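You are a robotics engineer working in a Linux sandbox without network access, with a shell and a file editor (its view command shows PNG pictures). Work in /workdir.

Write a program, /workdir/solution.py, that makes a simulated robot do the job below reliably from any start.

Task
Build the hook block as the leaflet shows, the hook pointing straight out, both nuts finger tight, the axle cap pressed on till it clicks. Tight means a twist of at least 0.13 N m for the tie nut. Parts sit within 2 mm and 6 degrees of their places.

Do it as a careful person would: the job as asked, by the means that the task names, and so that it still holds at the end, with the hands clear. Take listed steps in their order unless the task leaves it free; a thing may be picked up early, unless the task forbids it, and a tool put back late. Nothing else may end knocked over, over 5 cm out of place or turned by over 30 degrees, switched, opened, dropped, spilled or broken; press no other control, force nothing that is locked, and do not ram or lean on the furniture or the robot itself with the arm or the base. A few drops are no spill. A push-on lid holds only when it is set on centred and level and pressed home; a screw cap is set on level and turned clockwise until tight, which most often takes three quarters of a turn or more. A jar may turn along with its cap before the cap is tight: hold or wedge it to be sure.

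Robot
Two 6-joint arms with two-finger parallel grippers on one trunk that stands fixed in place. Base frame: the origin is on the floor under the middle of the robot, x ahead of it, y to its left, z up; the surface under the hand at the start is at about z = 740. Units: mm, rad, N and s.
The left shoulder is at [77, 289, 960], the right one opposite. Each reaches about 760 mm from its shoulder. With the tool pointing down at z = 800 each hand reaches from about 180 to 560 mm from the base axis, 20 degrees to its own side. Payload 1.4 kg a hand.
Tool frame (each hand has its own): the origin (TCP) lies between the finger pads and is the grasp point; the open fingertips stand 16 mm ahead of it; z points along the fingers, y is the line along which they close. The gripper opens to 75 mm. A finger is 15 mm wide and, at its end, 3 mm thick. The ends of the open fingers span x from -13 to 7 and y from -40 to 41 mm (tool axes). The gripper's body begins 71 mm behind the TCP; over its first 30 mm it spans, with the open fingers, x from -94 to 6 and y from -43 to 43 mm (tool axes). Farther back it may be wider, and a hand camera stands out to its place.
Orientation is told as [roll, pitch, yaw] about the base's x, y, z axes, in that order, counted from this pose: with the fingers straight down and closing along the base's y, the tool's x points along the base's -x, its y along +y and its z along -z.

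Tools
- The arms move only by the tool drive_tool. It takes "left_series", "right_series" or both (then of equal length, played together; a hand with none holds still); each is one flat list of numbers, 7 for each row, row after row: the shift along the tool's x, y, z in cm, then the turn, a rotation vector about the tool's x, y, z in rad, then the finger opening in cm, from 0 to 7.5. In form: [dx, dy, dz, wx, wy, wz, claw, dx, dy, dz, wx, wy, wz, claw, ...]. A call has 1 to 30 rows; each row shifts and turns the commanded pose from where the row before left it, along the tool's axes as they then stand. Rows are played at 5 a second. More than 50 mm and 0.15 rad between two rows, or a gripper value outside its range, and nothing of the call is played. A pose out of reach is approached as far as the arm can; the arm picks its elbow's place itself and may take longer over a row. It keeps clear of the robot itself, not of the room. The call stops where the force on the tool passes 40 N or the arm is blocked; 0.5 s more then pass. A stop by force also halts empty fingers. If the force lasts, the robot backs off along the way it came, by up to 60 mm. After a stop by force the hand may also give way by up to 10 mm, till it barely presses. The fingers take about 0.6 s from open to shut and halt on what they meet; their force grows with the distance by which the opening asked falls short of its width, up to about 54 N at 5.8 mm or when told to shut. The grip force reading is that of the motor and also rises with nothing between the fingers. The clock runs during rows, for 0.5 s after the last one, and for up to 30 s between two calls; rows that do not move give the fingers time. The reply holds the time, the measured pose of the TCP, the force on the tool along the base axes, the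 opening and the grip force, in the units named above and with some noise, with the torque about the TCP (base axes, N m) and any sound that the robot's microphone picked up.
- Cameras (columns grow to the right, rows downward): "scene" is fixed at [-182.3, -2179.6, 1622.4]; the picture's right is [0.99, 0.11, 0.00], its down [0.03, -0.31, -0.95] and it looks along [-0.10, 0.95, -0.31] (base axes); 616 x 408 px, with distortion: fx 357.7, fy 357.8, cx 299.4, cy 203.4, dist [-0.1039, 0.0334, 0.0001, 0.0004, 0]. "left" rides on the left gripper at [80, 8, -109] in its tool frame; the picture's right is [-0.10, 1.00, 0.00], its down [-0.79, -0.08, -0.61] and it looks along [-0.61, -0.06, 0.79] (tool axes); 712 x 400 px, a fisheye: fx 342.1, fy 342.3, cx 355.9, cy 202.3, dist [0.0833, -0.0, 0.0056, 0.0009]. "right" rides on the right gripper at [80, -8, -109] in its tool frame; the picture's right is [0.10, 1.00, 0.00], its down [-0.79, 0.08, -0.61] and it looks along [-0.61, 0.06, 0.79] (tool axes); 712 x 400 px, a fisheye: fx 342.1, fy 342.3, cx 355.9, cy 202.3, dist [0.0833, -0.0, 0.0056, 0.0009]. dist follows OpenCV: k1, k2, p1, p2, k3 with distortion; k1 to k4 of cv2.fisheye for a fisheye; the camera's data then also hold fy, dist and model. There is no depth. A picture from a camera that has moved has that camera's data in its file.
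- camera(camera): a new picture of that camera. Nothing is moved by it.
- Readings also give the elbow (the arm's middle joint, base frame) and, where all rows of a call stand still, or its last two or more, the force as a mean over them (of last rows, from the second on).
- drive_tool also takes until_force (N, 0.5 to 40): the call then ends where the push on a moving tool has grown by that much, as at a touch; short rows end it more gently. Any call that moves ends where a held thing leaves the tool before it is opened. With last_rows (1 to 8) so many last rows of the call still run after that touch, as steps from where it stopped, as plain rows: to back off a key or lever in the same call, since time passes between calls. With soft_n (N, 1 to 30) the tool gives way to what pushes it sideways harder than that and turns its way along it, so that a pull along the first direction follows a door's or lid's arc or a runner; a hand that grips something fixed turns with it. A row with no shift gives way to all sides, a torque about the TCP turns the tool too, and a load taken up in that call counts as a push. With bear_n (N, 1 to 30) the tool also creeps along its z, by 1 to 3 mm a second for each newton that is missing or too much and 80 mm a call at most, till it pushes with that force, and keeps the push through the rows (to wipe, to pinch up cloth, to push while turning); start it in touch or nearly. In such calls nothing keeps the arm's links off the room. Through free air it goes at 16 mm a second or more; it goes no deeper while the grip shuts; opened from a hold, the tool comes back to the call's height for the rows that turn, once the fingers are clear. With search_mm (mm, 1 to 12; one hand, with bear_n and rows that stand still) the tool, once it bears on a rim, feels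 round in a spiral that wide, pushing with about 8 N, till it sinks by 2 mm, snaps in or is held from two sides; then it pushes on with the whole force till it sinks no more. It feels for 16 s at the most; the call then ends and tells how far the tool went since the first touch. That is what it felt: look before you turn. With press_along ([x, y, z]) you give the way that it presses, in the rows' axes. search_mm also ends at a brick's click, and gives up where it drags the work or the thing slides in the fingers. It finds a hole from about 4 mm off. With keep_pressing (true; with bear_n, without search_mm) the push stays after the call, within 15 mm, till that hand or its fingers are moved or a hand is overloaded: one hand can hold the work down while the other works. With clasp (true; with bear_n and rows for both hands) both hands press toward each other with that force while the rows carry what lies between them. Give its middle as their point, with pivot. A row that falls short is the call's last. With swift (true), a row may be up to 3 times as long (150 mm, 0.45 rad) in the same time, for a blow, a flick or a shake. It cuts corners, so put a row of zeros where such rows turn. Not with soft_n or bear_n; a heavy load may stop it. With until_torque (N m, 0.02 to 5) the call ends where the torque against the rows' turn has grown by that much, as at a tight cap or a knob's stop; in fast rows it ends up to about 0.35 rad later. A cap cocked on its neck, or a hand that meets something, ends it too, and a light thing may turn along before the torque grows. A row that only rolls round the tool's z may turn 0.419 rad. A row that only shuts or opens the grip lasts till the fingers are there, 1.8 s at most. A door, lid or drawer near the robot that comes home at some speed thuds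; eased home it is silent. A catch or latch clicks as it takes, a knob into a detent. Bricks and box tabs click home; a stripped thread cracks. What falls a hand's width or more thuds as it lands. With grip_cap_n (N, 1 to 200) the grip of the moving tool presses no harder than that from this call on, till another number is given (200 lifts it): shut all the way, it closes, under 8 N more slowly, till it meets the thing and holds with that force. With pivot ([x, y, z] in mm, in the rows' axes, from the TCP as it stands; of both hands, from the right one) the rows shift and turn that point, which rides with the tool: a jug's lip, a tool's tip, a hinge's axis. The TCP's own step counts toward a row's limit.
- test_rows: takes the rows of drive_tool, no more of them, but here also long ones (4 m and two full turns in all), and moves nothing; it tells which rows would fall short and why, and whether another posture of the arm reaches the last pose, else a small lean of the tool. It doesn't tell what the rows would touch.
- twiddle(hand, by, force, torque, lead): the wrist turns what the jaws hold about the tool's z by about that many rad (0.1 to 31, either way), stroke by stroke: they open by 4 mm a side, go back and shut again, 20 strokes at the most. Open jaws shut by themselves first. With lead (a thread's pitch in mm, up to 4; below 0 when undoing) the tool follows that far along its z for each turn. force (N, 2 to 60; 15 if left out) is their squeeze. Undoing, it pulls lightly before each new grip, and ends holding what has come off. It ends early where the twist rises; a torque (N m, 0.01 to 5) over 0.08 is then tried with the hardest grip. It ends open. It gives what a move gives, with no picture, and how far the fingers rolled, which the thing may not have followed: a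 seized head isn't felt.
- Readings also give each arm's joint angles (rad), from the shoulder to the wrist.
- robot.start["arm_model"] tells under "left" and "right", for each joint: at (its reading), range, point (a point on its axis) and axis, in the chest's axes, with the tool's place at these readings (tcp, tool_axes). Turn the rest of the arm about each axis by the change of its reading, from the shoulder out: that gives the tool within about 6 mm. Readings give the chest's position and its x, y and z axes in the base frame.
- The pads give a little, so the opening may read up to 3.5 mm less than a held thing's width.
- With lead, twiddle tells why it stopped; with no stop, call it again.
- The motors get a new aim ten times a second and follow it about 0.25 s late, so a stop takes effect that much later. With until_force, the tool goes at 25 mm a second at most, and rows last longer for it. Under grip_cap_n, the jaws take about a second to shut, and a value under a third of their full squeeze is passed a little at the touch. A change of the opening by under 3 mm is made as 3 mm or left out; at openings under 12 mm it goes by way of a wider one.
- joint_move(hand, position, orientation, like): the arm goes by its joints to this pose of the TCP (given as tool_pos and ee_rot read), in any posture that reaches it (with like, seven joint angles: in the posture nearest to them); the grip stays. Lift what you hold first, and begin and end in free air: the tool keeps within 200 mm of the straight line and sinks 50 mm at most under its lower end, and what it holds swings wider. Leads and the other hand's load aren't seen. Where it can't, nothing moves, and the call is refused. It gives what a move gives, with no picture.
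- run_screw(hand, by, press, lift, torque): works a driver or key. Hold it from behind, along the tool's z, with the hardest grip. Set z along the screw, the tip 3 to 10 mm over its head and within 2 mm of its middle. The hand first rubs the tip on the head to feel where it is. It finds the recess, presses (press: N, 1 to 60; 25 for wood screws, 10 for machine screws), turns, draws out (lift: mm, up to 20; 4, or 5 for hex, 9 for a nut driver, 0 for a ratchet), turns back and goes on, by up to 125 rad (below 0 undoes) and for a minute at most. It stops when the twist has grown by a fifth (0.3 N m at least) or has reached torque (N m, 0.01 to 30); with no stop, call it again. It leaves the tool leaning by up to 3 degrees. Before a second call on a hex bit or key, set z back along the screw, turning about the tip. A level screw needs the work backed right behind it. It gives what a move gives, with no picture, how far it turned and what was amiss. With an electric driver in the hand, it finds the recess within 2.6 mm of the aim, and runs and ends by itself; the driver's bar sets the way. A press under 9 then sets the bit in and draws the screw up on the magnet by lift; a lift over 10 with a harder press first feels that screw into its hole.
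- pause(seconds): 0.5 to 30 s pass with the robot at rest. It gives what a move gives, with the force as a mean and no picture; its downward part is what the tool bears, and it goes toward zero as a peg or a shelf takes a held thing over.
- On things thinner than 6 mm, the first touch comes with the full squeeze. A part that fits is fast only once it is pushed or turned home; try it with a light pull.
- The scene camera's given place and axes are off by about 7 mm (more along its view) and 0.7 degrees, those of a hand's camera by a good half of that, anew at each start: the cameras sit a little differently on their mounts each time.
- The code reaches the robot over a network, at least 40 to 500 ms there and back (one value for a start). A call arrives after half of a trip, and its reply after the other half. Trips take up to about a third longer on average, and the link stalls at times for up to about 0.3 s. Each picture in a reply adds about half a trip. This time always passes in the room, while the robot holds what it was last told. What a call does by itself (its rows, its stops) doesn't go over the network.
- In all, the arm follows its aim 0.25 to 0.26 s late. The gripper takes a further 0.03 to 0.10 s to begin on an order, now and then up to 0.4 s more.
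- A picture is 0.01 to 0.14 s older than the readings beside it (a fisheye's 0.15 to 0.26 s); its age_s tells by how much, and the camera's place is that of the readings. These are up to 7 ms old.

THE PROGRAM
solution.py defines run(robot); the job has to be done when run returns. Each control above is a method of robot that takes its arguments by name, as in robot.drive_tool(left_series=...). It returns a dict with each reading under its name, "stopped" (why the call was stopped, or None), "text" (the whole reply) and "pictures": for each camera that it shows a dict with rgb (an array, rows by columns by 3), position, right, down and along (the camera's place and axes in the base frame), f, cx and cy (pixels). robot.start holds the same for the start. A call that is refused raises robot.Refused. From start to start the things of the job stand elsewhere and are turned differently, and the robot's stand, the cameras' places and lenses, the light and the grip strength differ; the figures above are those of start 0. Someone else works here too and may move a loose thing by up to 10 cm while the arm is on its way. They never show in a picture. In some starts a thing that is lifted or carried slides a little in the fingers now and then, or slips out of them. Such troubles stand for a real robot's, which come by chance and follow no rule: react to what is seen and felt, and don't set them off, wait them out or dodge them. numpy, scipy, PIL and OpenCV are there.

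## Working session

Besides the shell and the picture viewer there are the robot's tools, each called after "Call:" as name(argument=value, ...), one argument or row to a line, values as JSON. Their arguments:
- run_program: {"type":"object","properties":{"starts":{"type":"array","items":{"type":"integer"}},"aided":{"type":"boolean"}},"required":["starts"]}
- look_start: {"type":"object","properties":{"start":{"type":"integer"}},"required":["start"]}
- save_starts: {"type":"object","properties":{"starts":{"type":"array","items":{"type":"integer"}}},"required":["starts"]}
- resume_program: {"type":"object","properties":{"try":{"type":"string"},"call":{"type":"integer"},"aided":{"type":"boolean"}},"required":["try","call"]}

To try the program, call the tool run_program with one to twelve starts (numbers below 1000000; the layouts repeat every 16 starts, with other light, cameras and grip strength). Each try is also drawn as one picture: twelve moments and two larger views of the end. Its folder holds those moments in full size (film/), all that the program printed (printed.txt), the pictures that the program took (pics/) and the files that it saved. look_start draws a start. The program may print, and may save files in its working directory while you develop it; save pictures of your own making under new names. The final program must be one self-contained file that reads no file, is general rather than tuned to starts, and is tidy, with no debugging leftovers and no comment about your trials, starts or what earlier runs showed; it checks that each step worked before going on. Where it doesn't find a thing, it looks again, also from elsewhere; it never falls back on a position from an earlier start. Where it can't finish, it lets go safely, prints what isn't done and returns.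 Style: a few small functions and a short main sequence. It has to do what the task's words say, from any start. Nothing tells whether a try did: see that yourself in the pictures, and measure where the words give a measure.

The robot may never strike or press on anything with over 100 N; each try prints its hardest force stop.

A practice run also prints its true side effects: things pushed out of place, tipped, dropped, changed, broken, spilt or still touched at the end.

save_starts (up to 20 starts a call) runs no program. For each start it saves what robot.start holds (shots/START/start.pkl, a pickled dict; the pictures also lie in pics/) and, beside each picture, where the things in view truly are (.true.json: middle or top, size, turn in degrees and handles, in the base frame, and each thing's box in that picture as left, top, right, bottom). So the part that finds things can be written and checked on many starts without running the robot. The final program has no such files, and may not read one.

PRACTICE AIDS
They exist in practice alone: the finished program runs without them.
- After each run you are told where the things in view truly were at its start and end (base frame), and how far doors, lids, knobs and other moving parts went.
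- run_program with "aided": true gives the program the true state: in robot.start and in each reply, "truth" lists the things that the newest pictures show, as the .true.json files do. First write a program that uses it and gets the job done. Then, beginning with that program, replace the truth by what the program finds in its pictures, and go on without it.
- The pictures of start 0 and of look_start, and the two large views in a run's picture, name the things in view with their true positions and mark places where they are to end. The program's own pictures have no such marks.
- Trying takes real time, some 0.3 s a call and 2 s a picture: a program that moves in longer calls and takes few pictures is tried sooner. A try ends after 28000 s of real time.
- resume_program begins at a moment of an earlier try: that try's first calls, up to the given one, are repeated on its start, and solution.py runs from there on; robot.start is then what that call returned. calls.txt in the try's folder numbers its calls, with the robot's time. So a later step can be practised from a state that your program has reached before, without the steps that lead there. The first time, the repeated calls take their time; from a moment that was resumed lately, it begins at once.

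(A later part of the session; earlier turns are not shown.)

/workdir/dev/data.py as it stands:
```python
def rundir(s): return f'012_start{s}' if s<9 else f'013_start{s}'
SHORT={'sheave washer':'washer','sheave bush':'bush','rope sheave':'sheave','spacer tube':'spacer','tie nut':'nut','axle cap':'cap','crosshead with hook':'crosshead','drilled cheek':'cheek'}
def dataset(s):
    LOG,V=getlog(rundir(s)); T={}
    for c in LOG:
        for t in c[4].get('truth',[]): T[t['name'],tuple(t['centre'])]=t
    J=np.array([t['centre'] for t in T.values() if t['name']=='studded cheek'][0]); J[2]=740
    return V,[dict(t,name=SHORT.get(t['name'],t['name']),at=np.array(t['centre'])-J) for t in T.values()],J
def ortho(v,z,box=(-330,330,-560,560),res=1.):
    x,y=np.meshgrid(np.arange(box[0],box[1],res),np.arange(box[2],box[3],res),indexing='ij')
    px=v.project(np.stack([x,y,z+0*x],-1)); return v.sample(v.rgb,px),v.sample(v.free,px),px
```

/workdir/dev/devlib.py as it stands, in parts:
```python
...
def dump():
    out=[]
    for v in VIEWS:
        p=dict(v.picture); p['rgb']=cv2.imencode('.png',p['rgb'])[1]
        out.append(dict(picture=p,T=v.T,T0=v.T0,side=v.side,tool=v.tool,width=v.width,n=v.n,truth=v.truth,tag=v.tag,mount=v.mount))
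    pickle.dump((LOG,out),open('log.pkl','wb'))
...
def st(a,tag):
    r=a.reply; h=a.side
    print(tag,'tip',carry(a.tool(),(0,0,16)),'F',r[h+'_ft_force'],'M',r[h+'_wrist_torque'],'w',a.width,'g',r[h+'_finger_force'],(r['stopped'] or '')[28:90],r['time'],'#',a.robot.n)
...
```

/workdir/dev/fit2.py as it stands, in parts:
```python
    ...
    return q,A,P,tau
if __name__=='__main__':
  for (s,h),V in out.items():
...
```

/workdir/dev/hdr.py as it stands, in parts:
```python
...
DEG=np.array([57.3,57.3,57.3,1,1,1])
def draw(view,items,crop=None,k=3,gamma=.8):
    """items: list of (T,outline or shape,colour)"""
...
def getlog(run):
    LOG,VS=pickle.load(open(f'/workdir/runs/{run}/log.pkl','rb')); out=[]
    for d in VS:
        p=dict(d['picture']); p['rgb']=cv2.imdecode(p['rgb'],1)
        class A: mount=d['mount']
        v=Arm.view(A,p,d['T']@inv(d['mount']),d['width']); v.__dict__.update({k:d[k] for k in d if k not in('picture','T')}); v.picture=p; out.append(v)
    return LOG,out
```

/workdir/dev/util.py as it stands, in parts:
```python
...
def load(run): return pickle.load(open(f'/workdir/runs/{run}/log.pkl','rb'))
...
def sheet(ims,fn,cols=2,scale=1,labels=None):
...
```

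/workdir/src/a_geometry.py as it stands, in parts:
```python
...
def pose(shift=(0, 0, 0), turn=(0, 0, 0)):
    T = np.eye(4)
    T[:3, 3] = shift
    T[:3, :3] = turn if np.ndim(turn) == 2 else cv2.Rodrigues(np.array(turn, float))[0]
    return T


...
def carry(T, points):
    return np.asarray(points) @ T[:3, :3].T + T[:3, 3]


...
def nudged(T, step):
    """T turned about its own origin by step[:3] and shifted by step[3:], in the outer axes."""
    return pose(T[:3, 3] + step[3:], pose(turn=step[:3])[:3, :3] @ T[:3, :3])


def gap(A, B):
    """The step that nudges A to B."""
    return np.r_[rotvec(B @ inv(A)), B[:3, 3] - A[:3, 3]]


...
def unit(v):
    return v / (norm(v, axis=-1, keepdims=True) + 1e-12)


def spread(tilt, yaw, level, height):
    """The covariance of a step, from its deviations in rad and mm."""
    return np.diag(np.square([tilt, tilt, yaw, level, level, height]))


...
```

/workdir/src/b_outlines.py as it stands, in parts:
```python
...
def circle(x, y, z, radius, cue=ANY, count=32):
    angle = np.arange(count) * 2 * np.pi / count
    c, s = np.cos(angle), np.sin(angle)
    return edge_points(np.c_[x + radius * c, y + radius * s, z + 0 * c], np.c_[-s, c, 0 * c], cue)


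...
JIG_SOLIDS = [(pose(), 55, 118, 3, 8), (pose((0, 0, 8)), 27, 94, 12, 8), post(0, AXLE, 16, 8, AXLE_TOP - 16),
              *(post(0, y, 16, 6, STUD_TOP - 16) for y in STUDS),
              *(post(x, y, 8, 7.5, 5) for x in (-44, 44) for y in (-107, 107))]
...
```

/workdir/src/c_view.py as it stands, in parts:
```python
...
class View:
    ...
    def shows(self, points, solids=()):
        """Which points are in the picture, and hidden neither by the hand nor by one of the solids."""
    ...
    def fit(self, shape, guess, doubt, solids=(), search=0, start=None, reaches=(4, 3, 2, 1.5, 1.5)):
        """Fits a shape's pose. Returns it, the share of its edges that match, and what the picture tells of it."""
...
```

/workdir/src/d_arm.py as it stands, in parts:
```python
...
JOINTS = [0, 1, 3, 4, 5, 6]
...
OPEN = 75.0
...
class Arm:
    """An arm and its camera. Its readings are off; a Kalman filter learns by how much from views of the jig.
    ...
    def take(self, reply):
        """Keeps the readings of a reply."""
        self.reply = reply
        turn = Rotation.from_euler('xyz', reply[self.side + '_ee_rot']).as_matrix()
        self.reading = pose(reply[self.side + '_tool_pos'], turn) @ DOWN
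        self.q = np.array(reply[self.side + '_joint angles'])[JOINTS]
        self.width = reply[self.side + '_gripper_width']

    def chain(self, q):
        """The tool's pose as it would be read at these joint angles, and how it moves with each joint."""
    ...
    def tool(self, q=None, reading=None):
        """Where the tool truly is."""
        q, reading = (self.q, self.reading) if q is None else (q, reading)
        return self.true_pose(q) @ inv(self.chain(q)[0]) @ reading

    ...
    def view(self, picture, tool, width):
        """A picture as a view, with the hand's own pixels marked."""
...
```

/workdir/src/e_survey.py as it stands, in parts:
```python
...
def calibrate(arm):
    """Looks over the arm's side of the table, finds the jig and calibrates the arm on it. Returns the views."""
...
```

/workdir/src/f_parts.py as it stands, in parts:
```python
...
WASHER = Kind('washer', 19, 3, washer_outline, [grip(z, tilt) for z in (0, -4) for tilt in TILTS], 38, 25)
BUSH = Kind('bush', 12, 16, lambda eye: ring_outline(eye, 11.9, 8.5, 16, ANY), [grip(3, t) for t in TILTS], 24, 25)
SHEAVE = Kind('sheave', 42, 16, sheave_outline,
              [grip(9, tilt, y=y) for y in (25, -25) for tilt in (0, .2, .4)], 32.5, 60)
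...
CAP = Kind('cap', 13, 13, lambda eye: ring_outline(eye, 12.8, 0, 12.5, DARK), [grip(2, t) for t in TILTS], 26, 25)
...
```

View /workdir/tmp/a.png

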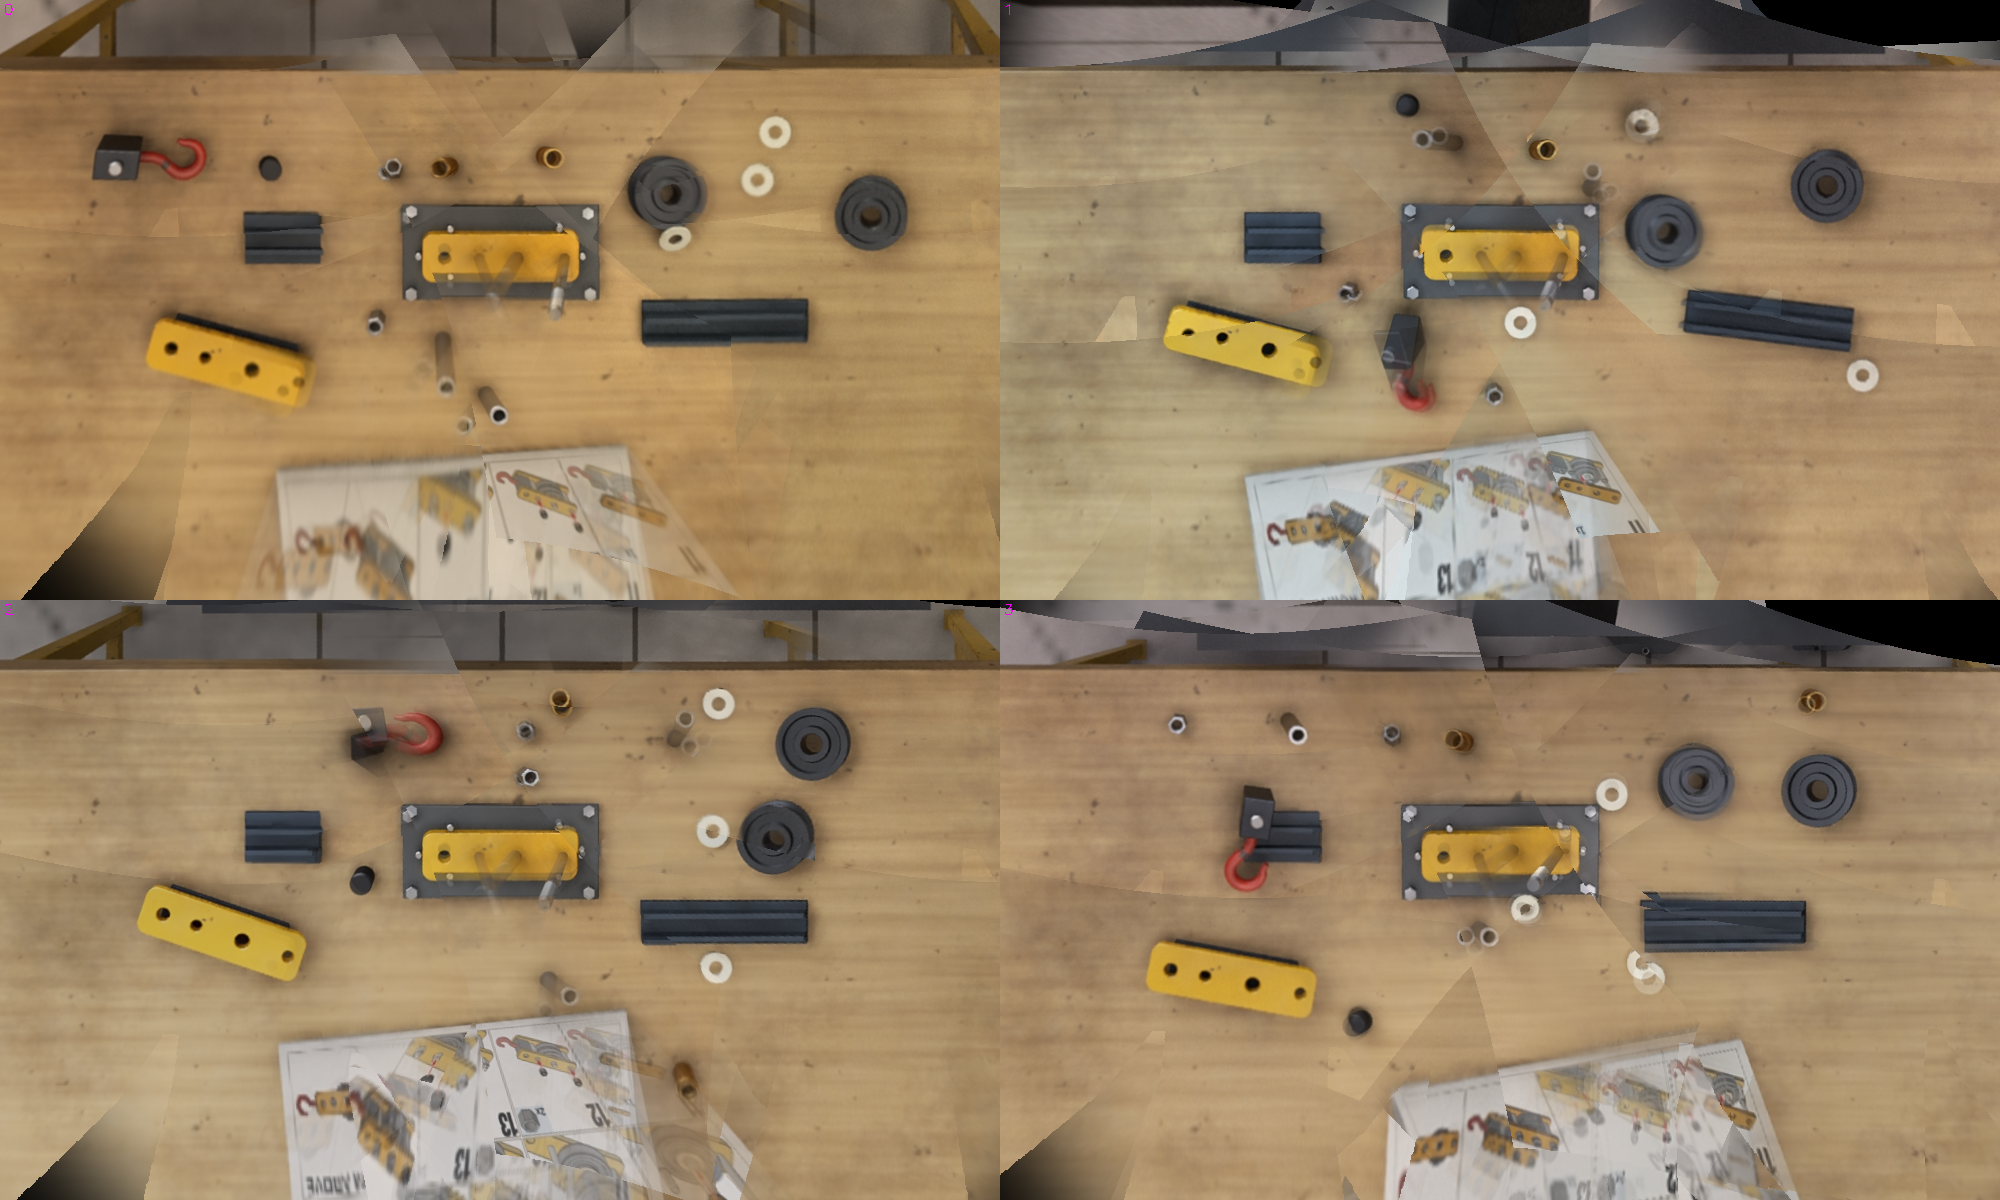

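```bash
cd /workdir && cat > dev/t_err.py <<'E'
def errors(V,T):
    out=[]
    for v in V:
        e=[]
        for t in T:
            k={'washer':WASHER,'sheave':SHEAVE}.get(t['name'])
            if k and t['tilt']==0 and t['at'][2]<10:
                G=pose((*t['at'][:2],0))
                if norm(G[:2,3]-v.T[:2,3])>330 or not v.shows(carry(G,circle(0,0,3,k.radius)[:,:3])).all(): continue
                F,m,_=v.fit(k.outline,G,spread(.001,.001,15,.01),search=22)
                if m>.4: e.append(norm((F-G)[:2,3]))
        out.append(max(e) if e else np.nan)
    return np.array(out)
E
python3 - <<'E'
exec(open('/workdir/dev/hdr.py').read()); exec(open('dev/data.py').read());exec(open('dev/t_err.py').read())
np.set_printoptions(precision=1)
for s in range(1,17):
    V,T,J=dataset(s)
    m=[v.fit(jig_outline,np.eye(4),spread(.001,.001,.5,.5),JIG_SOLIDS)[1] for v in V]
    print(s,'err',' '.join('%2.0f'%e if e==e else ' .' for e in errors(V,T)),' match',' '.join('%2d'%(100*x) for x in m))
E
```

```text
1 err  .  1  3  .  .  .  .  0  .  1  1  . 10  1  1  1  .  0  match 83 82 74  0  0 82 75 80 84 79 83 78  0  0 87 86 78 83
2 err  .  1  2  3  .  .  0  1  1  .  1  2  1  2  2  1  1  1  match 76 81 81  0 82 82 78 80 81 82 84 81 78  0 87 83 83 86
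3 err  .  .  2  1  .  .  .  1  .  1  1  1  .  .  2  .  .  .  match 75 88 80 79 86 78 78 85 86 74 77 76 81 81 78 84 77 82
4 err  .  1  1  .  .  .  .  1  .  .  1  1  2  .  2  1  .  0  match 71 85 84 84 87 85 76 84 84 80 88 76 83 85 77 81 80 84
5 err  .  .  2  .  .  .  1  2  0  .  2  2  .  1  2  .  2  0  match 82 87 85 47 85 86 79 81 83 77 77 81  0 77 78 86 77 78
6 err  .  2  1  .  .  .  0  2  1  2  2  1  .  .  1  1  1  1  match 78 79 83  0  0 83 78 79 84 74 82 79  0  0 82 85 78 84
7 err  .  0  1  .  .  .  .  1  1  .  1  2  2  1  1  1  .  0  match 82 85 85  0 69 87 79 79 82 76 84 80 51 87 74 84 75 81
8 err  .  1  1  4  .  .  .  .  .  1  1  2  1  2  1  2  .  1  match 77 86 79 36 85 84 78 84 82 81 84 78 83 88 79 86 80 81
9 err  .  .  2  .  .  .  .  1  .  .  1  2  .  .  2  1  .  0  match 78 85 78  0 84 83 79 83 84 76 75 77 81  0 77 85 76 83
10 err  .  1  1  .  .  .  .  1  0  1  1  .  8  1  1  1  1  0  match 85 81 85  0  0 87 81 81 84 76 81 82  0 57 84 81 76 81
11 err  .  1  0  3  .  .  1  2  1  2  2  3  2  .  .  2  1  1  match 79 80 84  0 81 85 80 85 86 78 79 77 86 77 82 87 81 84
12 err  .  1  1  4  .  .  1  1  1  .  5  8 13  .  1  0  .  0  match 77 81 80  0 79 85 76 81 84 82 44 26 18 70 82 75  9 81
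13 err  .  .  4 10  4  .  .  5  .  .  1  2 10  1  2  2  .  0  match 72 38 77 11 26 53 58 39 65 70 81 72 16 79 73 77 69 74
14 err  .  .  2  1  .  .  2  .  1  .  .  1  2  .  4  1  3  0  match 79 84 85 83 85 81 79 82 85 64 81 80 83 50 71 85 84 83
15 err  .  .  2  2  1  2  .  1  0  .  .  1  7  .  2  3  .  .  match 80 83 84  0 78 85 80 82 86 74 79 74  0  0 77 73 74 80
16 err  .  .  1  .  .  .  .  .  .  1  1  2  .  .  1  .  .  .  match 79 81 83  0 84 84 79 82 84 81 85 81 82  0 87 86 79 83
```

```bash
cd /workdir && cat >> dev/data.py <<'E'
def replay(s,side,cal=None):
    LOG,V=getlog(rundir(s)); start=pickle.load(open(f'/workdir/shots/{s%16}/start.pkl','rb'))
    class R: pass
    r=R(); r.start=start; a=Arm(r,side); st=[x for x in pickle.load(open(f'/workdir/runs/{rundir(s)}/arms.pkl','rb')) if x['side']==side][0]
    for k in ('zero','axes','points','flange'): setattr(a,k,st[k])
    reps=[]; 
    for c in LOG:
        if c[2]=='camera':
            if c[3]['camera']==side: reps.append(last)
        else: last=c[4]
    pics=[v.picture for v in V if v.side==side]; it=iter(zip(reps,pics))
    def travel(*x,**k):
        rep,a.pic=next(it); a.take(rep)
    a.travel=travel; a.snap=lambda:(a.pic,a.q,a.reading); a.reps=reps; a.pics=pics
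    return a
E
python3 - <<'E'
exec(open('/workdir/dev/hdr.py').read()); exec(open('dev/data.py').read());exec(open('dev/t_err.py').read())
ims=[]
for s,side in ((12,'left'),(13,'right'),(1,'left'),(14,'left')):
    a=replay(s,side); L=a.learn
    def learn(v,q,so):
        T0=v.T.copy(); m=L(v,q,so); i=[k for k,r in enumerate(a.reps) if np.allclose(np.array(r[side+'_joint angles'])[JOINTS],q)][0]
        print('  ',i,round(m,2),gap(np.eye(4),T0@inv(v.T))*DEG,np.sqrt(np.diag(a.doubt))[[2,3,4]])
        if s in(12,13) and len(ims)<12 and i<6: ims.append(draw(v,[(np.eye(4),jig_outline,(255,0,255))],None,1))
        return m
    a.learn=learn; print(s,side); calibrate(a); print('  state',a.state[12:18]*57.3,a.state[18:24]*57.3,a.state[:12]*np.tile(DEG,2))
sheet(ims,'tmp/a.png',3)
E
```

```text
12 left
   2 0.86 [-1.79 -2.87  0.03 -0.09  0.    9.25] [ 0.03 10.24 11.6 ]
   5 0.77 [  2.62  -0.16   0.13  56.18  16.44 -20.75] [0.02 8.23 6.09]
   3 0.3 [0. 0. 0. 0. 0. 0.] [0.02 8.23 6.09]
   1 0.72 [ 0.21  0.65  0.03 -4.55  2.64 -5.52] [0.02 7.9  5.63]
   0 0.84 [ 0.26  0.03 -0.03 -0.96 -0.05 -3.33] [0.02 7.55 4.88]
   4 0.83 [-0.31 -0.41 -0.    4.01 -4.76  4.71] [0.02 7.23 4.7 ]
   6 0.85 [0.05 0.02 0.53 2.77 0.74 1.8 ] [0.02 6.34 4.19]
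   7 0.78 [-0.52  0.4  -0.2  -7.74 -2.93 -0.3 ] [0.02 6.14 3.9 ]
   8 0.8 [-0.36 -0.38  0.34  6.63 -0.18  1.46] [0.02 5.95 3.83]
  state [-3.87 -0.52  0.01  4.76 -2.25 -7.37] [ 0.   -0.93  0.15  0.25 -0.13  0.  ] [ -0.11  -0.73   3.63  10.86 -64.22  -7.15   0.15  -0.62   0.39  -0.48   0.61   0.64]
13 right
   1 0.81 [ -3.96   3.98   0.14   2.27  -0.09 -26.31] [ 0.03 11.32 11.15]
   2 0.78 [ 0.09  1.11 -0.41 -1.84 -4.73 18.54] [ 0.02 10.13  8.38]
   5 0.77 [-0.13  1.1  -0.15 -9.68 -2.79 -6.56] [0.02 8.4  5.34]
   0 0.72 [ 0.49 -0.24  0.23 -0.17  3.72  5.07] [0.02 8.31 5.03]
   4 0.79 [ 0.07  0.77  0.15 -6.46  0.81 -2.14] [0.02 8.28 4.86]
   3 0.04 [-0.  0. -0. -0.  0. -0.] [0.02 8.28 4.86]
   6 0.73 [ 0.12  0.16 -0.1  -4.86 -0.15  2.59] [0.02 8.07 4.6 ]
   7 0.69 [-0.2  -0.19 -0.07  6.27  1.31 -1.45] [0.02 7.64 4.26]
   8 0.61 [-0.22  0.48  0.19 -8.77 -2.78 -0.35] [0.02 7.39 4.09]
  state [ 1.03 -0.58  1.06 -8.   -0.23  1.42] [ 0.   -0.88 -0.24 -1.81 -0.06  0.  ] [ -0.3   -0.51   0.73 -25.32 -49.1    1.95  -0.15  -0.21   0.03   2.55   0.75  -1.07]
1 left
   2 0.83 [ 3.02  1.21 -0.01  0.02  0.   -0.05] [ 0.03 10.16 11.54]
   0 0.79 [ 0.07  1.15  0.16  0.71  2.31 -6.85] [0.02 8.32 6.15]
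   4 0.0 [ 0.  0. -0. -0. -0. -0.] [0.02 8.32 6.15]
   1 0.84 [-0.03 -0.25  0.1   2.15  0.6   1.45] [0.02 8.14 5.39]
   3 0.0 [-0.  0.  0. -0.  0.  0.] [0.02 8.14 5.39]
   5 0.88 [ 0.09  0.03  0.12  0.24  1.43 -0.23] [0.02 7.99 4.87]
   6 0.87 [ 0.05  0.11  0.08 -1.1   0.77  0.59] [0.02 7.15 4.37]
   7 0.79 [-0.21 -0.14  0.07  1.8  -0.94  0.71] [0.02 7.09 4.09]
   8 0.83 [-0.01  0.11  0.16 -0.04  0.44  0.3 ] [0.02 7.07 4.04]
  state [ 0.16 -0.41 -0.48 -2.26 -1.84 -1.09] [ 0.   -0.57 -0.05 -0.55 -0.02  0.  ] [-0.03 -0.41  1.09 -1.96 14.34 -3.25 -0.04 -0.19  0.04  0.29  0.25  0.08]
14 left
   2 0.85 [-1.81  0.8   0.01  0.02  0.02  3.86] [ 0.03 10.4  11.52]
   0 0.68 [  0.41   1.06  -0.21 -61.62 -23.07 -14.  ] [0.02 8.61 6.31]
   1 0.84 [-0.4  -0.01 -0.12 -1.22 -4.05  3.55] [0.02 7.98 5.29]
   3 0.82 [ 0.4   0.04  0.16 -0.74  7.53 -1.3 ] [0.02 7.62 5.04]
   4 0.8 [ 0.1   0.23 -0.06 -2.76  1.04 -1.92] [0.02 7.56 4.95]
   5 0.85 [ 0.01  0.09 -0.02 -1.86  0.19  0.02] [0.02 7.5  4.77]
   6 0.85 [-0.54  0.35  0.22 -0.63 -1.95  1.26] [0.02 6.47 4.14]
   7 0.84 [-0.05 -0.15  0.07  1.84  0.56  1.48] [0.02 6.33 3.97]
   8 0.83 [ 0.05  0.16  0.19 -0.34  1.23 -0.02] [0.02 6.11 3.9 ]
  state [ 0.32 -0.21  0.28  0.63  1.17  8.09] [ 0.   -0.65 -0.22  0.22 -0.08  0.  ] [ 0.05 -0.74 -8.35  7.94 45.76 -1.6   0.08 -0.21 -0.44  0.49 -0.24  0.09]
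```

View /workdir/tmp/a.png

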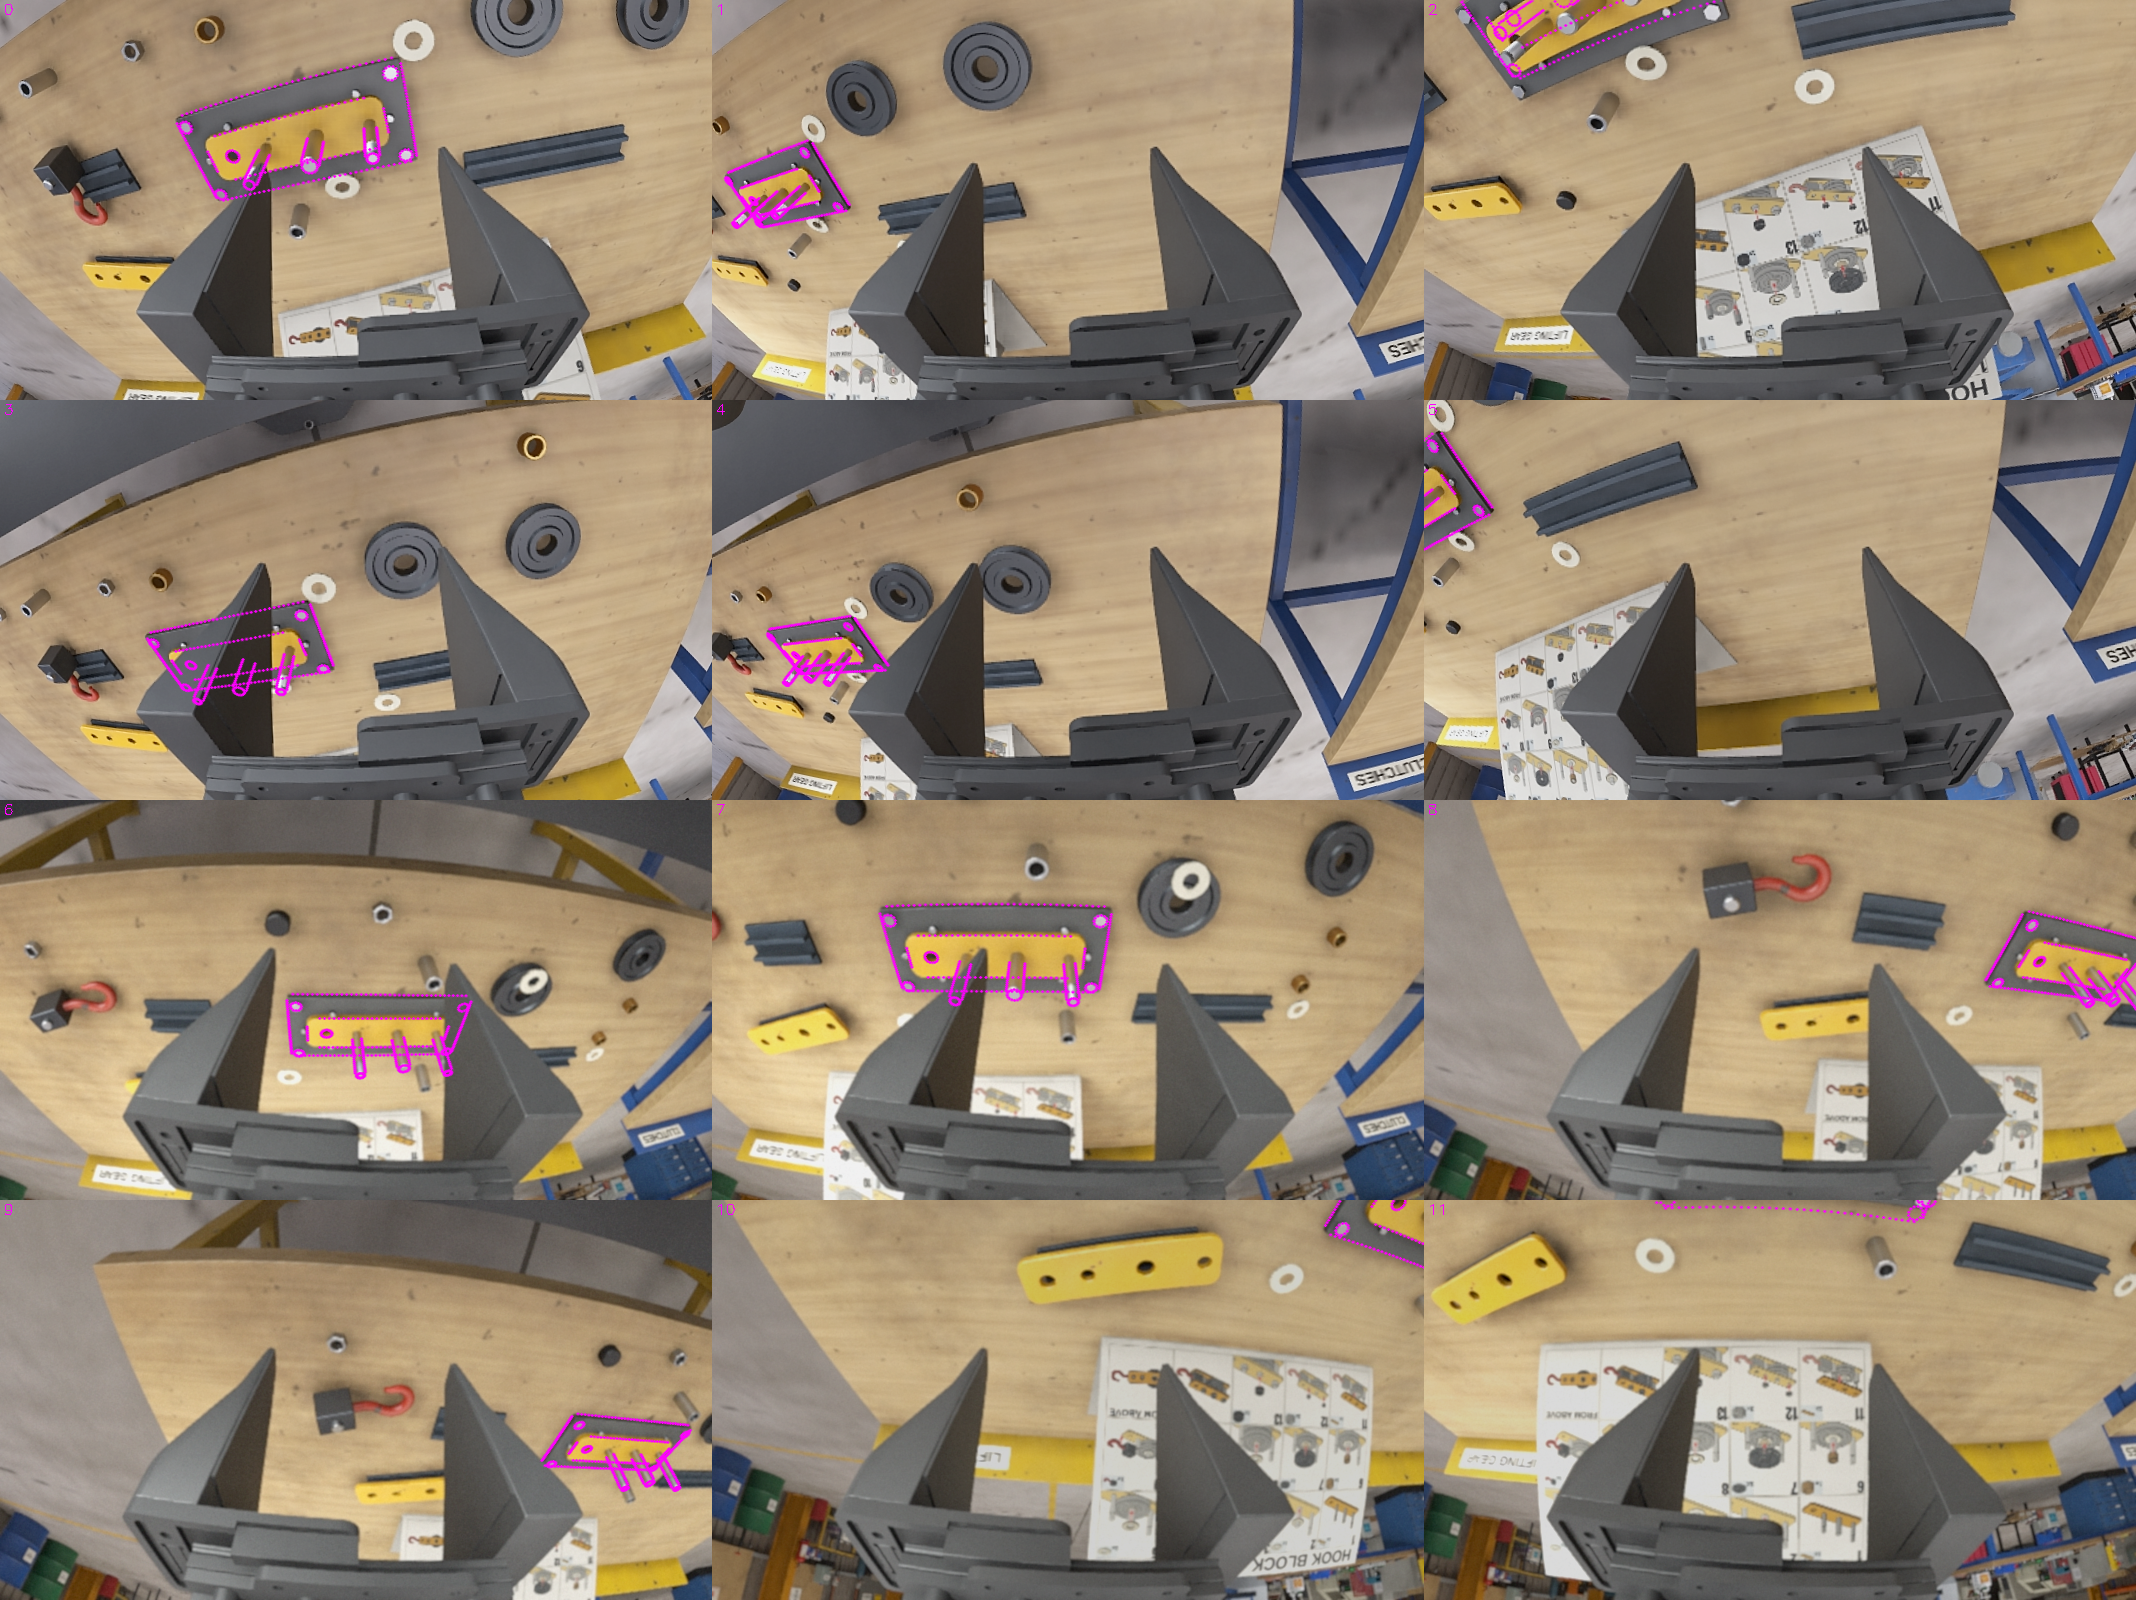

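```bash
cd /workdir && cat > dev/t_batch.py <<'E'
exec(open('/workdir/dev/hdr.py').read()); exec(open('dev/data.py').read())
from scipy.optimize import least_squares
# joint fit of the arm model on jig + true parts, to see the offsets' size and the model's residual
res=[]
for s in range(1,17):
  V,T,J=dataset(s)
  for side in ('right','left'):
    a=replay(s,side); d0=a.doubt.copy(); calibrate(a)
    shots=[]
    for rep,pic in zip(a.reps,a.pics): a.take(rep); shots.append((pic,a.q,a.reading))
    for rnd in range(2):
        a.doubt=d0*.2; a.doubt[24:,24:]=d0[24:,24:]; inn=[]
        for pic,q,rd in [shots[k] for k in (7,2,6,8,1,5,0,4,3)]:
            v=a.view(pic,a.tool(q,rd),OPEN); T0=v.T.copy(); m=a.learn(v,q,JIG_SOLIDS); inn.append(norm((T0@inv(v.T))[:3,3]))
    a.state[24:]=0
    E=[]
    for i,(pic,q,rd) in enumerate(shots):
        v=a.view(pic,a.tool(q,rd),OPEN); e=[]
        for t in T:
            k={'washer':WASHER,'sheave':SHEAVE}.get(t['name'])
            if k and t['tilt']==0 and t['at'][2]<10:
                G=pose((*t['at'][:2],0))
                if norm(G[:2,3]-v.T[:2,3])>330 or not v.shows(carry(G,circle(0,0,3,k.radius)[:,:3])).all(): continue
                F,m,_=v.fit(k.outline,G,spread(.001,.001,15,.01),search=22)
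                if m>.4: e.append((F-G)[:2,3])
        e=sorted(e,key=norm); E.append('%4.0f,%-3.0f'%tuple(e[len(e)//2]) if e else '    .   ')
    print(s,side[0],''.join(E),'|',' '.join('%4.1f'%x for x in a.state[12:18]*57.3),'|',' '.join('%4.1f'%x for x in a.state[19:23]*57.3),'| inn %.1f'%np.max(inn[2:]))
E
python3 dev/t_batch.py
```

```text
1 r     .      0,-2   -3,1      .       .       .       .      0,-0     .    | -0.1  0.0  1.2  5.4  0.1  1.2 | -0.2 -0.5 -0.9  0.0 | inn 3.4
1 l   -0,-1    1,0      .     -4,9    -1,-1   -1,0    -1,0      .     -0,0   |  0.1 -0.5 -0.5 -2.4 -1.9 -1.1 | -0.6 -0.1 -0.7 -0.0 | inn 2.0
2 r     .      0,-1   -1,-1    2,1      .       .      0,-0   -1,-0   -0,1   | -1.0 -0.4  0.2  0.8  0.4 -2.9 | -0.7 -0.4 -0.7 -0.1 | inn 1.4
2 l     .      1,1    -0,1    -0,-1    1,-2   -0,1     1,1    -0,1     1,1   |  0.2  0.1  0.0 -0.5  1.7  1.7 | -0.6 -0.1 -0.3 -0.1 | inn 2.2
3 r     .       .     -1,1     0,1      .       .       .     -0,0      .    | -0.3 -0.1  0.2  0.8 -0.9  0.3 | -0.7 -0.4 -0.8 -0.0 | inn 2.1
3 l    0,-1   -0,-0   -1,0      .       .     -0,1      .       .       .    |  0.7  0.1  0.1 -0.0  0.2  4.3 | -0.6 -0.2 -0.6 -0.0 | inn 1.6
4 r     .      1,-1   -1,0      .       .       .       .     -1,1      .    |  1.0 -0.7  0.3  0.7 -0.8  4.4 | -0.6 -0.3 -0.9 -0.1 | inn 2.5
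4 l     .      1,0    -1,-0    0,-1     .      0,0    -1,0      .      0,1   | -0.5  0.1 -0.3 -0.4 -1.6 -1.7 | -0.7 -0.3 -0.6 -0.0 | inn 1.6
5 r     .       .     -2,0      .       .       .      0,-1   -0,1    -0,-0  | -0.8 -0.4  0.3 -1.6 -1.1 -3.1 | -0.9 -0.3 -0.6 -0.0 | inn 2.5
5 l     .      0,1    -1,-1     .     -1,-1   -2,0      .      1,-0    0,0   |  0.5 -0.5 -0.3 -3.5  2.9 -2.0 | -0.7 -0.3 -0.4 -0.1 | inn 3.4
6 r     .      0,-2    0,1      .       .       .      0,0     1,1    -1,-0  | -0.2  0.1  0.5  0.1  0.2  0.5 | -0.5 -0.3 -0.5 -0.0 | inn 2.0
6 l   -1,-0    1,-0   -1,-1     .       .     -0,1    -1,0     1,0     1,1   | -0.4  0.7  0.4  0.4 -3.2  0.7 | -0.8 -0.3 -0.3 -0.0 | inn 3.1
7 r     .      0,-0   -1,1      .       .       .       .     -0,0    -1,-0  |  0.5 -1.1 -0.1 -3.5 -1.7  1.9 | -0.8 -0.1 -0.8 -0.0 | inn 1.6
7 l     .      1,-0   -1,-1    2,-1   -0,-1   -1,1    -1,0      .     -0,0   | -0.6 -0.0  0.3  0.5 -1.6 -2.1 | -0.6 -0.4 -0.7 -0.0 | inn 2.0
8 r     .       .     -1,1     4,-1     .       .       .       .       .    |  1.0 -0.9  1.3 -3.1 -0.3  5.0 | -0.9 -0.4  0.8 -0.1 | inn 4.0
8 l   -0,-0    0,-0   -2,-1    1,-1    1,-2    0,1    -1,0      .     -0,1   | -0.6  0.3 -0.3  1.2  0.2 -2.3 | -0.5 -0.3 -0.7 -0.2 | inn 2.8
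9 r     .       .     -2,1      .       .       .       .     -1,0      .    |  0.2 -0.8  0.8  3.3 -1.9  1.6 | -0.8 -0.8 -0.6  0.1 | inn 2.6
9 l     .      0,-1   -1,-1     .       .     -1,0    -1,-0     .      0,0   |  0.1 -0.1  0.1 -1.7  0.2  0.2 | -0.7 -0.4 -0.3 -0.0 | inn 1.5
10 r     .      1,-0   -0,0      .       .       .       .     -1,1    -0,-0  | -0.3 -0.6  0.3 -2.1  0.3 -1.9 | -0.8 -0.1 -0.7 -0.1 | inn 1.8
10 l   -0,-1   -0,-0     .      8,3     0,0     0,1     0,1     1,-1    0,-0  | -0.5  0.4  0.0  1.8  0.1 -1.0 | -0.6 -0.5 -0.4 -0.1 | inn 3.0
11 r     .      0,-1   -1,0     2,1      .       .      0,-1   -1,1    -0,1   |  0.2 -0.9  0.2  1.2 -1.1  2.3 | -0.8 -0.5 -0.5  0.0 | inn 1.4
11 l   -1,1    -1,-0   -2,-1    2,-1     .       .     -1,0     1,0    -1,1   | -0.5  0.3 -0.5  2.2 -1.2 -1.2 | -0.6 -0.2 -1.2 -0.1 | inn 1.9
12 r     .      1,-1   -1,-0    0,5      .       .      1,-0   -1,-1   -1,0   |  0.9 -0.4  0.7  1.3  1.0  5.9 | -0.7 -0.5 -0.7 -0.1 | inn 1.8
12 l     .     -1,2    -5,1    14,6      .      1,2     1,1      .      4,1   | -3.9 -0.3 -0.6  5.1 -2.2 -7.5 | -1.1  0.1 -0.2 -0.2 | inn 7.5
13 r     .       .      2,4    -7,-3   -2,1      .       .      1,-4     .    |  1.0 -0.5  2.2 -9.3 -0.3  1.7 | -0.6 -0.6 -2.4 -0.1 | inn 4.3
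13 l     .      1,0    -2,1     5,-7   -1,-1   -1,1    -1,1      .     -1,1   | -0.5  0.1 -1.1  3.3  2.3 -0.7 | -0.8 -0.1 -1.8 -0.2 | inn 6.8
14 r     .       .     -1,1    -0,1      .       .      0,-1     .     -0,0   | -0.2 -0.1  0.3 -0.5 -0.4  0.2 | -0.6 -0.4 -0.7  0.0 | inn 1.9
14 l     .       .     -1,0    -0,-2     .     -1,1    -0,1     1,-0    0,1   |  0.4 -0.2  0.2  0.6  1.3  8.5 | -0.7 -0.4  0.0 -0.1 | inn 1.9
15 r     .       .     -1,0     1,2     0,0    -1,-2     .     -0,0    -1,0   | -1.4 -0.1 -0.0 -0.0  0.9 -3.4 | -0.5 -0.2 -0.6 -0.1 | inn 1.7
15 l     .       .     -1,0     2,6      .     -1,1    -1,1      .       .    | -0.4  0.7 -0.3  2.5 -0.9  0.7 | -0.8 -0.2 -0.9 -0.2 | inn 4.5
16 r     .       .     -1,1      .       .       .       .       .       .    | -0.4  0.1  0.5  0.8  0.3 -0.2 | -0.5 -0.4 -0.6 -0.0 | inn 1.8
16 l   -0,-0    0,0    -1,-1     .       .     -0,1      .       .       .    | -0.1  0.3  0.3 -0.7  1.9 -0.2 | -0.6 -0.6 -0.2 -0.1 | inn 2.2
```

```bash
cd /workdir && cat > dev/t_batch2.py <<'E'
exec(open('/workdir/dev/hdr.py').read()); exec(open('dev/data.py').read())
from scipy.optimize import least_squares
import os
def sqrtm(A):
    w,U=np.linalg.eigh((A+A.T)/2); return (U*np.sqrt(w.clip(0))).T
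D={}
if os.path.exists('tmp/meas.pkl'): D=pickle.load(open('tmp/meas.pkl','rb'))
else:
 for s in range(1,17):
  V,T,J=dataset(s)
  for side in ('right','left'):
    a=replay(s,side); calibrate(a); M=[]; a.state[24:]=0
    for i,(rep,pic) in enumerate(zip(a.reps,a.pics)):
        a.take(rep); v=a.view(pic,a.tool(),OPEN); meas=[]
        F,m,told=v.fit(jig_outline,np.eye(4),spread(.03,.03,10,10),JIG_SOLIDS,30,reaches=(8,6,4,3,2,1.5,1.5))
        if m>.6: meas.append((np.eye(4),inv(v.T)@F,told))
        for t in T:
            k={'washer':WASHER,'sheave':SHEAVE,'cap':CAP,'bush':BUSH}.get(t['name'])
            if k and t['tilt']==0 and t['at'][2]<10:
                G=pose((*t['at'][:2],0))
                if norm(G[:2,3]-v.T[:2,3])>400 or not v.shows(carry(G,circle(0,0,3,k.radius)[:,:3])).all(): continue
                F,m,told=v.fit(k.outline,G,spread(.001,.001,15,.01),search=22)
                if m>.55:
                    ray=unit(F[:3,3]-v.T[:3,3]); I=np.zeros((6,6)); I[3:,3:]=(np.eye(3)-np.outer(ray,ray))/.5**2
                    meas.append((G,inv(v.T)@F,I))
        M.append((a.q,a.reading,meas))
    d={k:v for k,v in a.__dict__.items() if k in('zero','axes','points','flange','mount','base','state','range')}; D[s,side]=d,M
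 pickle.dump(D,open('tmp/meas.pkl','wb'))
def solve(key,feat,sig):
    d,M=D[key]; a=Arm.__new__(Arm); a.__dict__.update(d); Q=np.array([m[0] for m in M]); C,motion=a.chain(Q)
    weight=C[:,None,:3,:3]@(-40,0,-110); lever=(motion[...,3:]+np.cross(motion[...,:3],weight))[...,2]/400
    F=np.array([np.ones_like(Q),lever]+feat(Q,lever)); corr=inv(C)@np.array([m[1] for m in M])
    S=np.r_[[.008,.008,.2,60,60,5],[.006]*3+[1]*3,[.02,.02,.02,.06,.06,.06],[.02]*6,np.repeat(sig,6)]
    def res(p):
        s=p*S; tr=nudged(a.base,s[:6])@a.chain(Q+(s[12:].reshape(-1,1,6)*F).sum(0))[0]@pose(s[9:12],s[6:9])@corr@a.mount; r=[p]
        for Tc,m in zip(tr,M):
            for G,Z,I in m[2]:
                r.append(W[id(I)]@gap(G,Tc@Z))
        return np.concatenate(r)
    W={id(I):sqrtm(I@inv(np.eye(6)+spread(.0015,.0015,.4,.4)@I)) for m in M for _,_,I in m[2]}
    r=least_squares(res,np.r_[d['state'][:24]/S[:24],np.zeros(len(S)-24)],loss='soft_l1',f_scale=3,max_nfev=12)
    return 2*r.cost,r.x*S
if __name__=='__main__':
  mid=np.array([0,.6,1.5,1,1.57,0])
  for key in [(12,'left'),(13,'right'),(13,'left'),(1,'left'),(10,'left'),(8,'right'),(15,'left'),(3,'left')]:
    print(key,sum(len(m[2]) for m in D[key][1]))
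    for name,feat,sig in (('plain',lambda Q,l:[],[]),('gain',lambda Q,l:[Q-mid],[.03]),('quad',lambda Q,l:[Q-mid,(Q-mid)**2],[.03,.02]),('sign',lambda Q,l:[np.tanh(l/.02)],[.02])):
        c,x=solve(key,feat,sig); print('   %6s %5.0f'%(name,c),x[12:].reshape(-1,6)[[0,2] if len(sig) else [0,1]].ravel()*57.3)
E
time python3 dev/t_batch2.py
```

```text
(12, 'left') 28
    plain   814 [-0.1  -0.12 -2.36  7.44 -1.74 -7.44  0.   -1.18  0.78 -1.74 -2.15  0.03]
     gain   615 [ -0.11   0.3   -3.55   8.83  -1.94  -7.98   0.35   0.97   0.37  -0.13 -10.77   0.14]
     quad   509 [ -0.13  -0.84  -0.49   5.85  -1.84  -8.     0.57  -1.52  -0.42  -1.76 -10.38   0.17]
     sign   712 [-0.11 -0.11 -1.34  7.6  -2.01 -7.71 -0.    0.11  1.34 -0.15 -1.45  0.45]
(13, 'right') 19
    plain   325 [  0.07  -0.92   3.63 -10.51  -0.61   1.47   0.    -0.68  -0.65   0.81  -0.72   0.02]
     gain   290 [ 0.07 -0.73  3.15 -9.04 -0.64  1.28  0.46  2.09  0.6  -0.21 -1.05 -0.13]
     quad   258 [ 0.09 -0.33  1.4  -7.39 -0.65  1.24  0.41  3.25  1.07  0.37 -1.45 -0.12]
     sign   308 [  0.08  -0.64   2.04 -10.33  -0.72   1.42   0.     0.64  -2.04  -0.02  -0.51   0.63]
(13, 'left') 29
    plain   273 [-0.01  0.93 -0.4   3.18  2.16 -0.72  0.   -0.33  1.3  -5.27 -0.28 -0.02]
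     gain   238 [ 0.01  0.92 -2.3   5.73  2.11 -0.74  0.1   1.26  0.88 -0.2   0.62  0.01]
     quad   158 [-0.    0.42 -0.66  4.03  2.19 -0.83  0.31 -0.56  0.35 -1.98  1.16  0.01]
     sign   271 [-0.01  0.47 -0.3   3.35  2.16 -0.72  0.   -0.47  0.3   0.07 -0.06 -0.77]
(1, 'left') 28
    plain   157 [-0.   -0.95 -0.16 -4.22 -1.88 -1.08 -0.   -0.95 -2.82  3.69 -0.89  0.01]
     gain   127 [-0.01 -1.23  0.67 -3.83 -1.97 -1.25  0.01 -0.44 -0.41 -0.63 -4.91 -0.04]
     quad    81 [ 0.01 -0.93 -0.5  -3.   -2.02 -1.24  0.13  0.32  0.07  0.05 -5.27  0.02]
     sign   119 [-0.01 -0.71 -0.51 -4.08 -2.01 -1.15  0.    0.71  0.51  0.37 -0.65  0.72]
(10, 'left') 27
    plain    94 [-0.04  0.12  0.02  2.3   0.16 -1.08  0.   -0.74 -0.05 -2.1  -0.51 -0.02]
     gain    86 [-0.02  0.69 -0.72  3.39  0.19 -1.   -0.02  0.62  0.1  -0.52 -1.44 -0.06]
     quad    80 [-0.03  0.25 -0.17  2.85  0.2  -0.98 -0.08 -0.09 -0.19 -0.79 -1.98 -0.13]
     sign    89 [-0.04  0.    0.12  2.18  0.15 -1.08 -0.   -0.   -0.12 -0.02 -0.3  -0.62]
(8, 'right') 22
    plain   164 [ 0.09 -1.11  0.55 -2.67 -0.33  5.24 -0.   -1.06 -0.89  1.89 -1.54  0.  ]
     gain   105 [ 0.08 -0.12  0.65 -2.66 -0.48  5.02 -0.    0.55 -0.36 -0.49 -4.26 -0.17]
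     quad    82 [ 0.08 -1.42  0.56 -2.82 -0.54  4.97  0.08  0.01 -0.46 -0.32 -3.97 -0.14]
     sign   136 [ 0.09 -0.73  0.23 -2.73 -0.44  5.13  0.    0.73 -0.23  0.16 -0.46  0.08]
(15, 'left') 23
    plain   175 [-0.01  0.24 -0.55  3.79 -0.84  1.11  0.   -0.94  0.5  -1.03 -2.19 -0.02]
     gain   103 [-0.02  1.42 -0.84  3.12 -0.86  1.08 -0.11  0.73  0.2   0.31 -4.77 -0.1 ]
     quad    67 [-0.06  0.65  0.56  1.62 -0.86  1.04  0.07 -0.18 -0.19 -0.   -4.56 -0.15]
     sign   115 [-0.03 -0.08  0.25  2.56 -1.09  0.8  -0.    0.08 -0.25 -0.19 -0.75 -1.14]
(3, 'left') 27
    plain    80 [ 0.05 -0.08  0.28 -0.27  0.26  4.62  0.   -0.71 -0.47 -1.61  0.37 -0.  ]
     gain    71 [ 0.06  0.32 -0.24  0.9   0.27  4.64 -0.03  0.38  0.08 -0.71  0.8  -0.  ]
     quad    67 [ 0.06  0.09 -0.16  0.56  0.24  4.62  0.09  0.16  0.22 -0.53  1.18  0.01]
     sign    79 [ 0.05 -0.04  0.22 -0.36  0.26  4.63  0.    0.04 -0.22 -0.05  0.09 -0.05]
real	1m25.764s
user	1m26.739s
sys	0m1.029s
```

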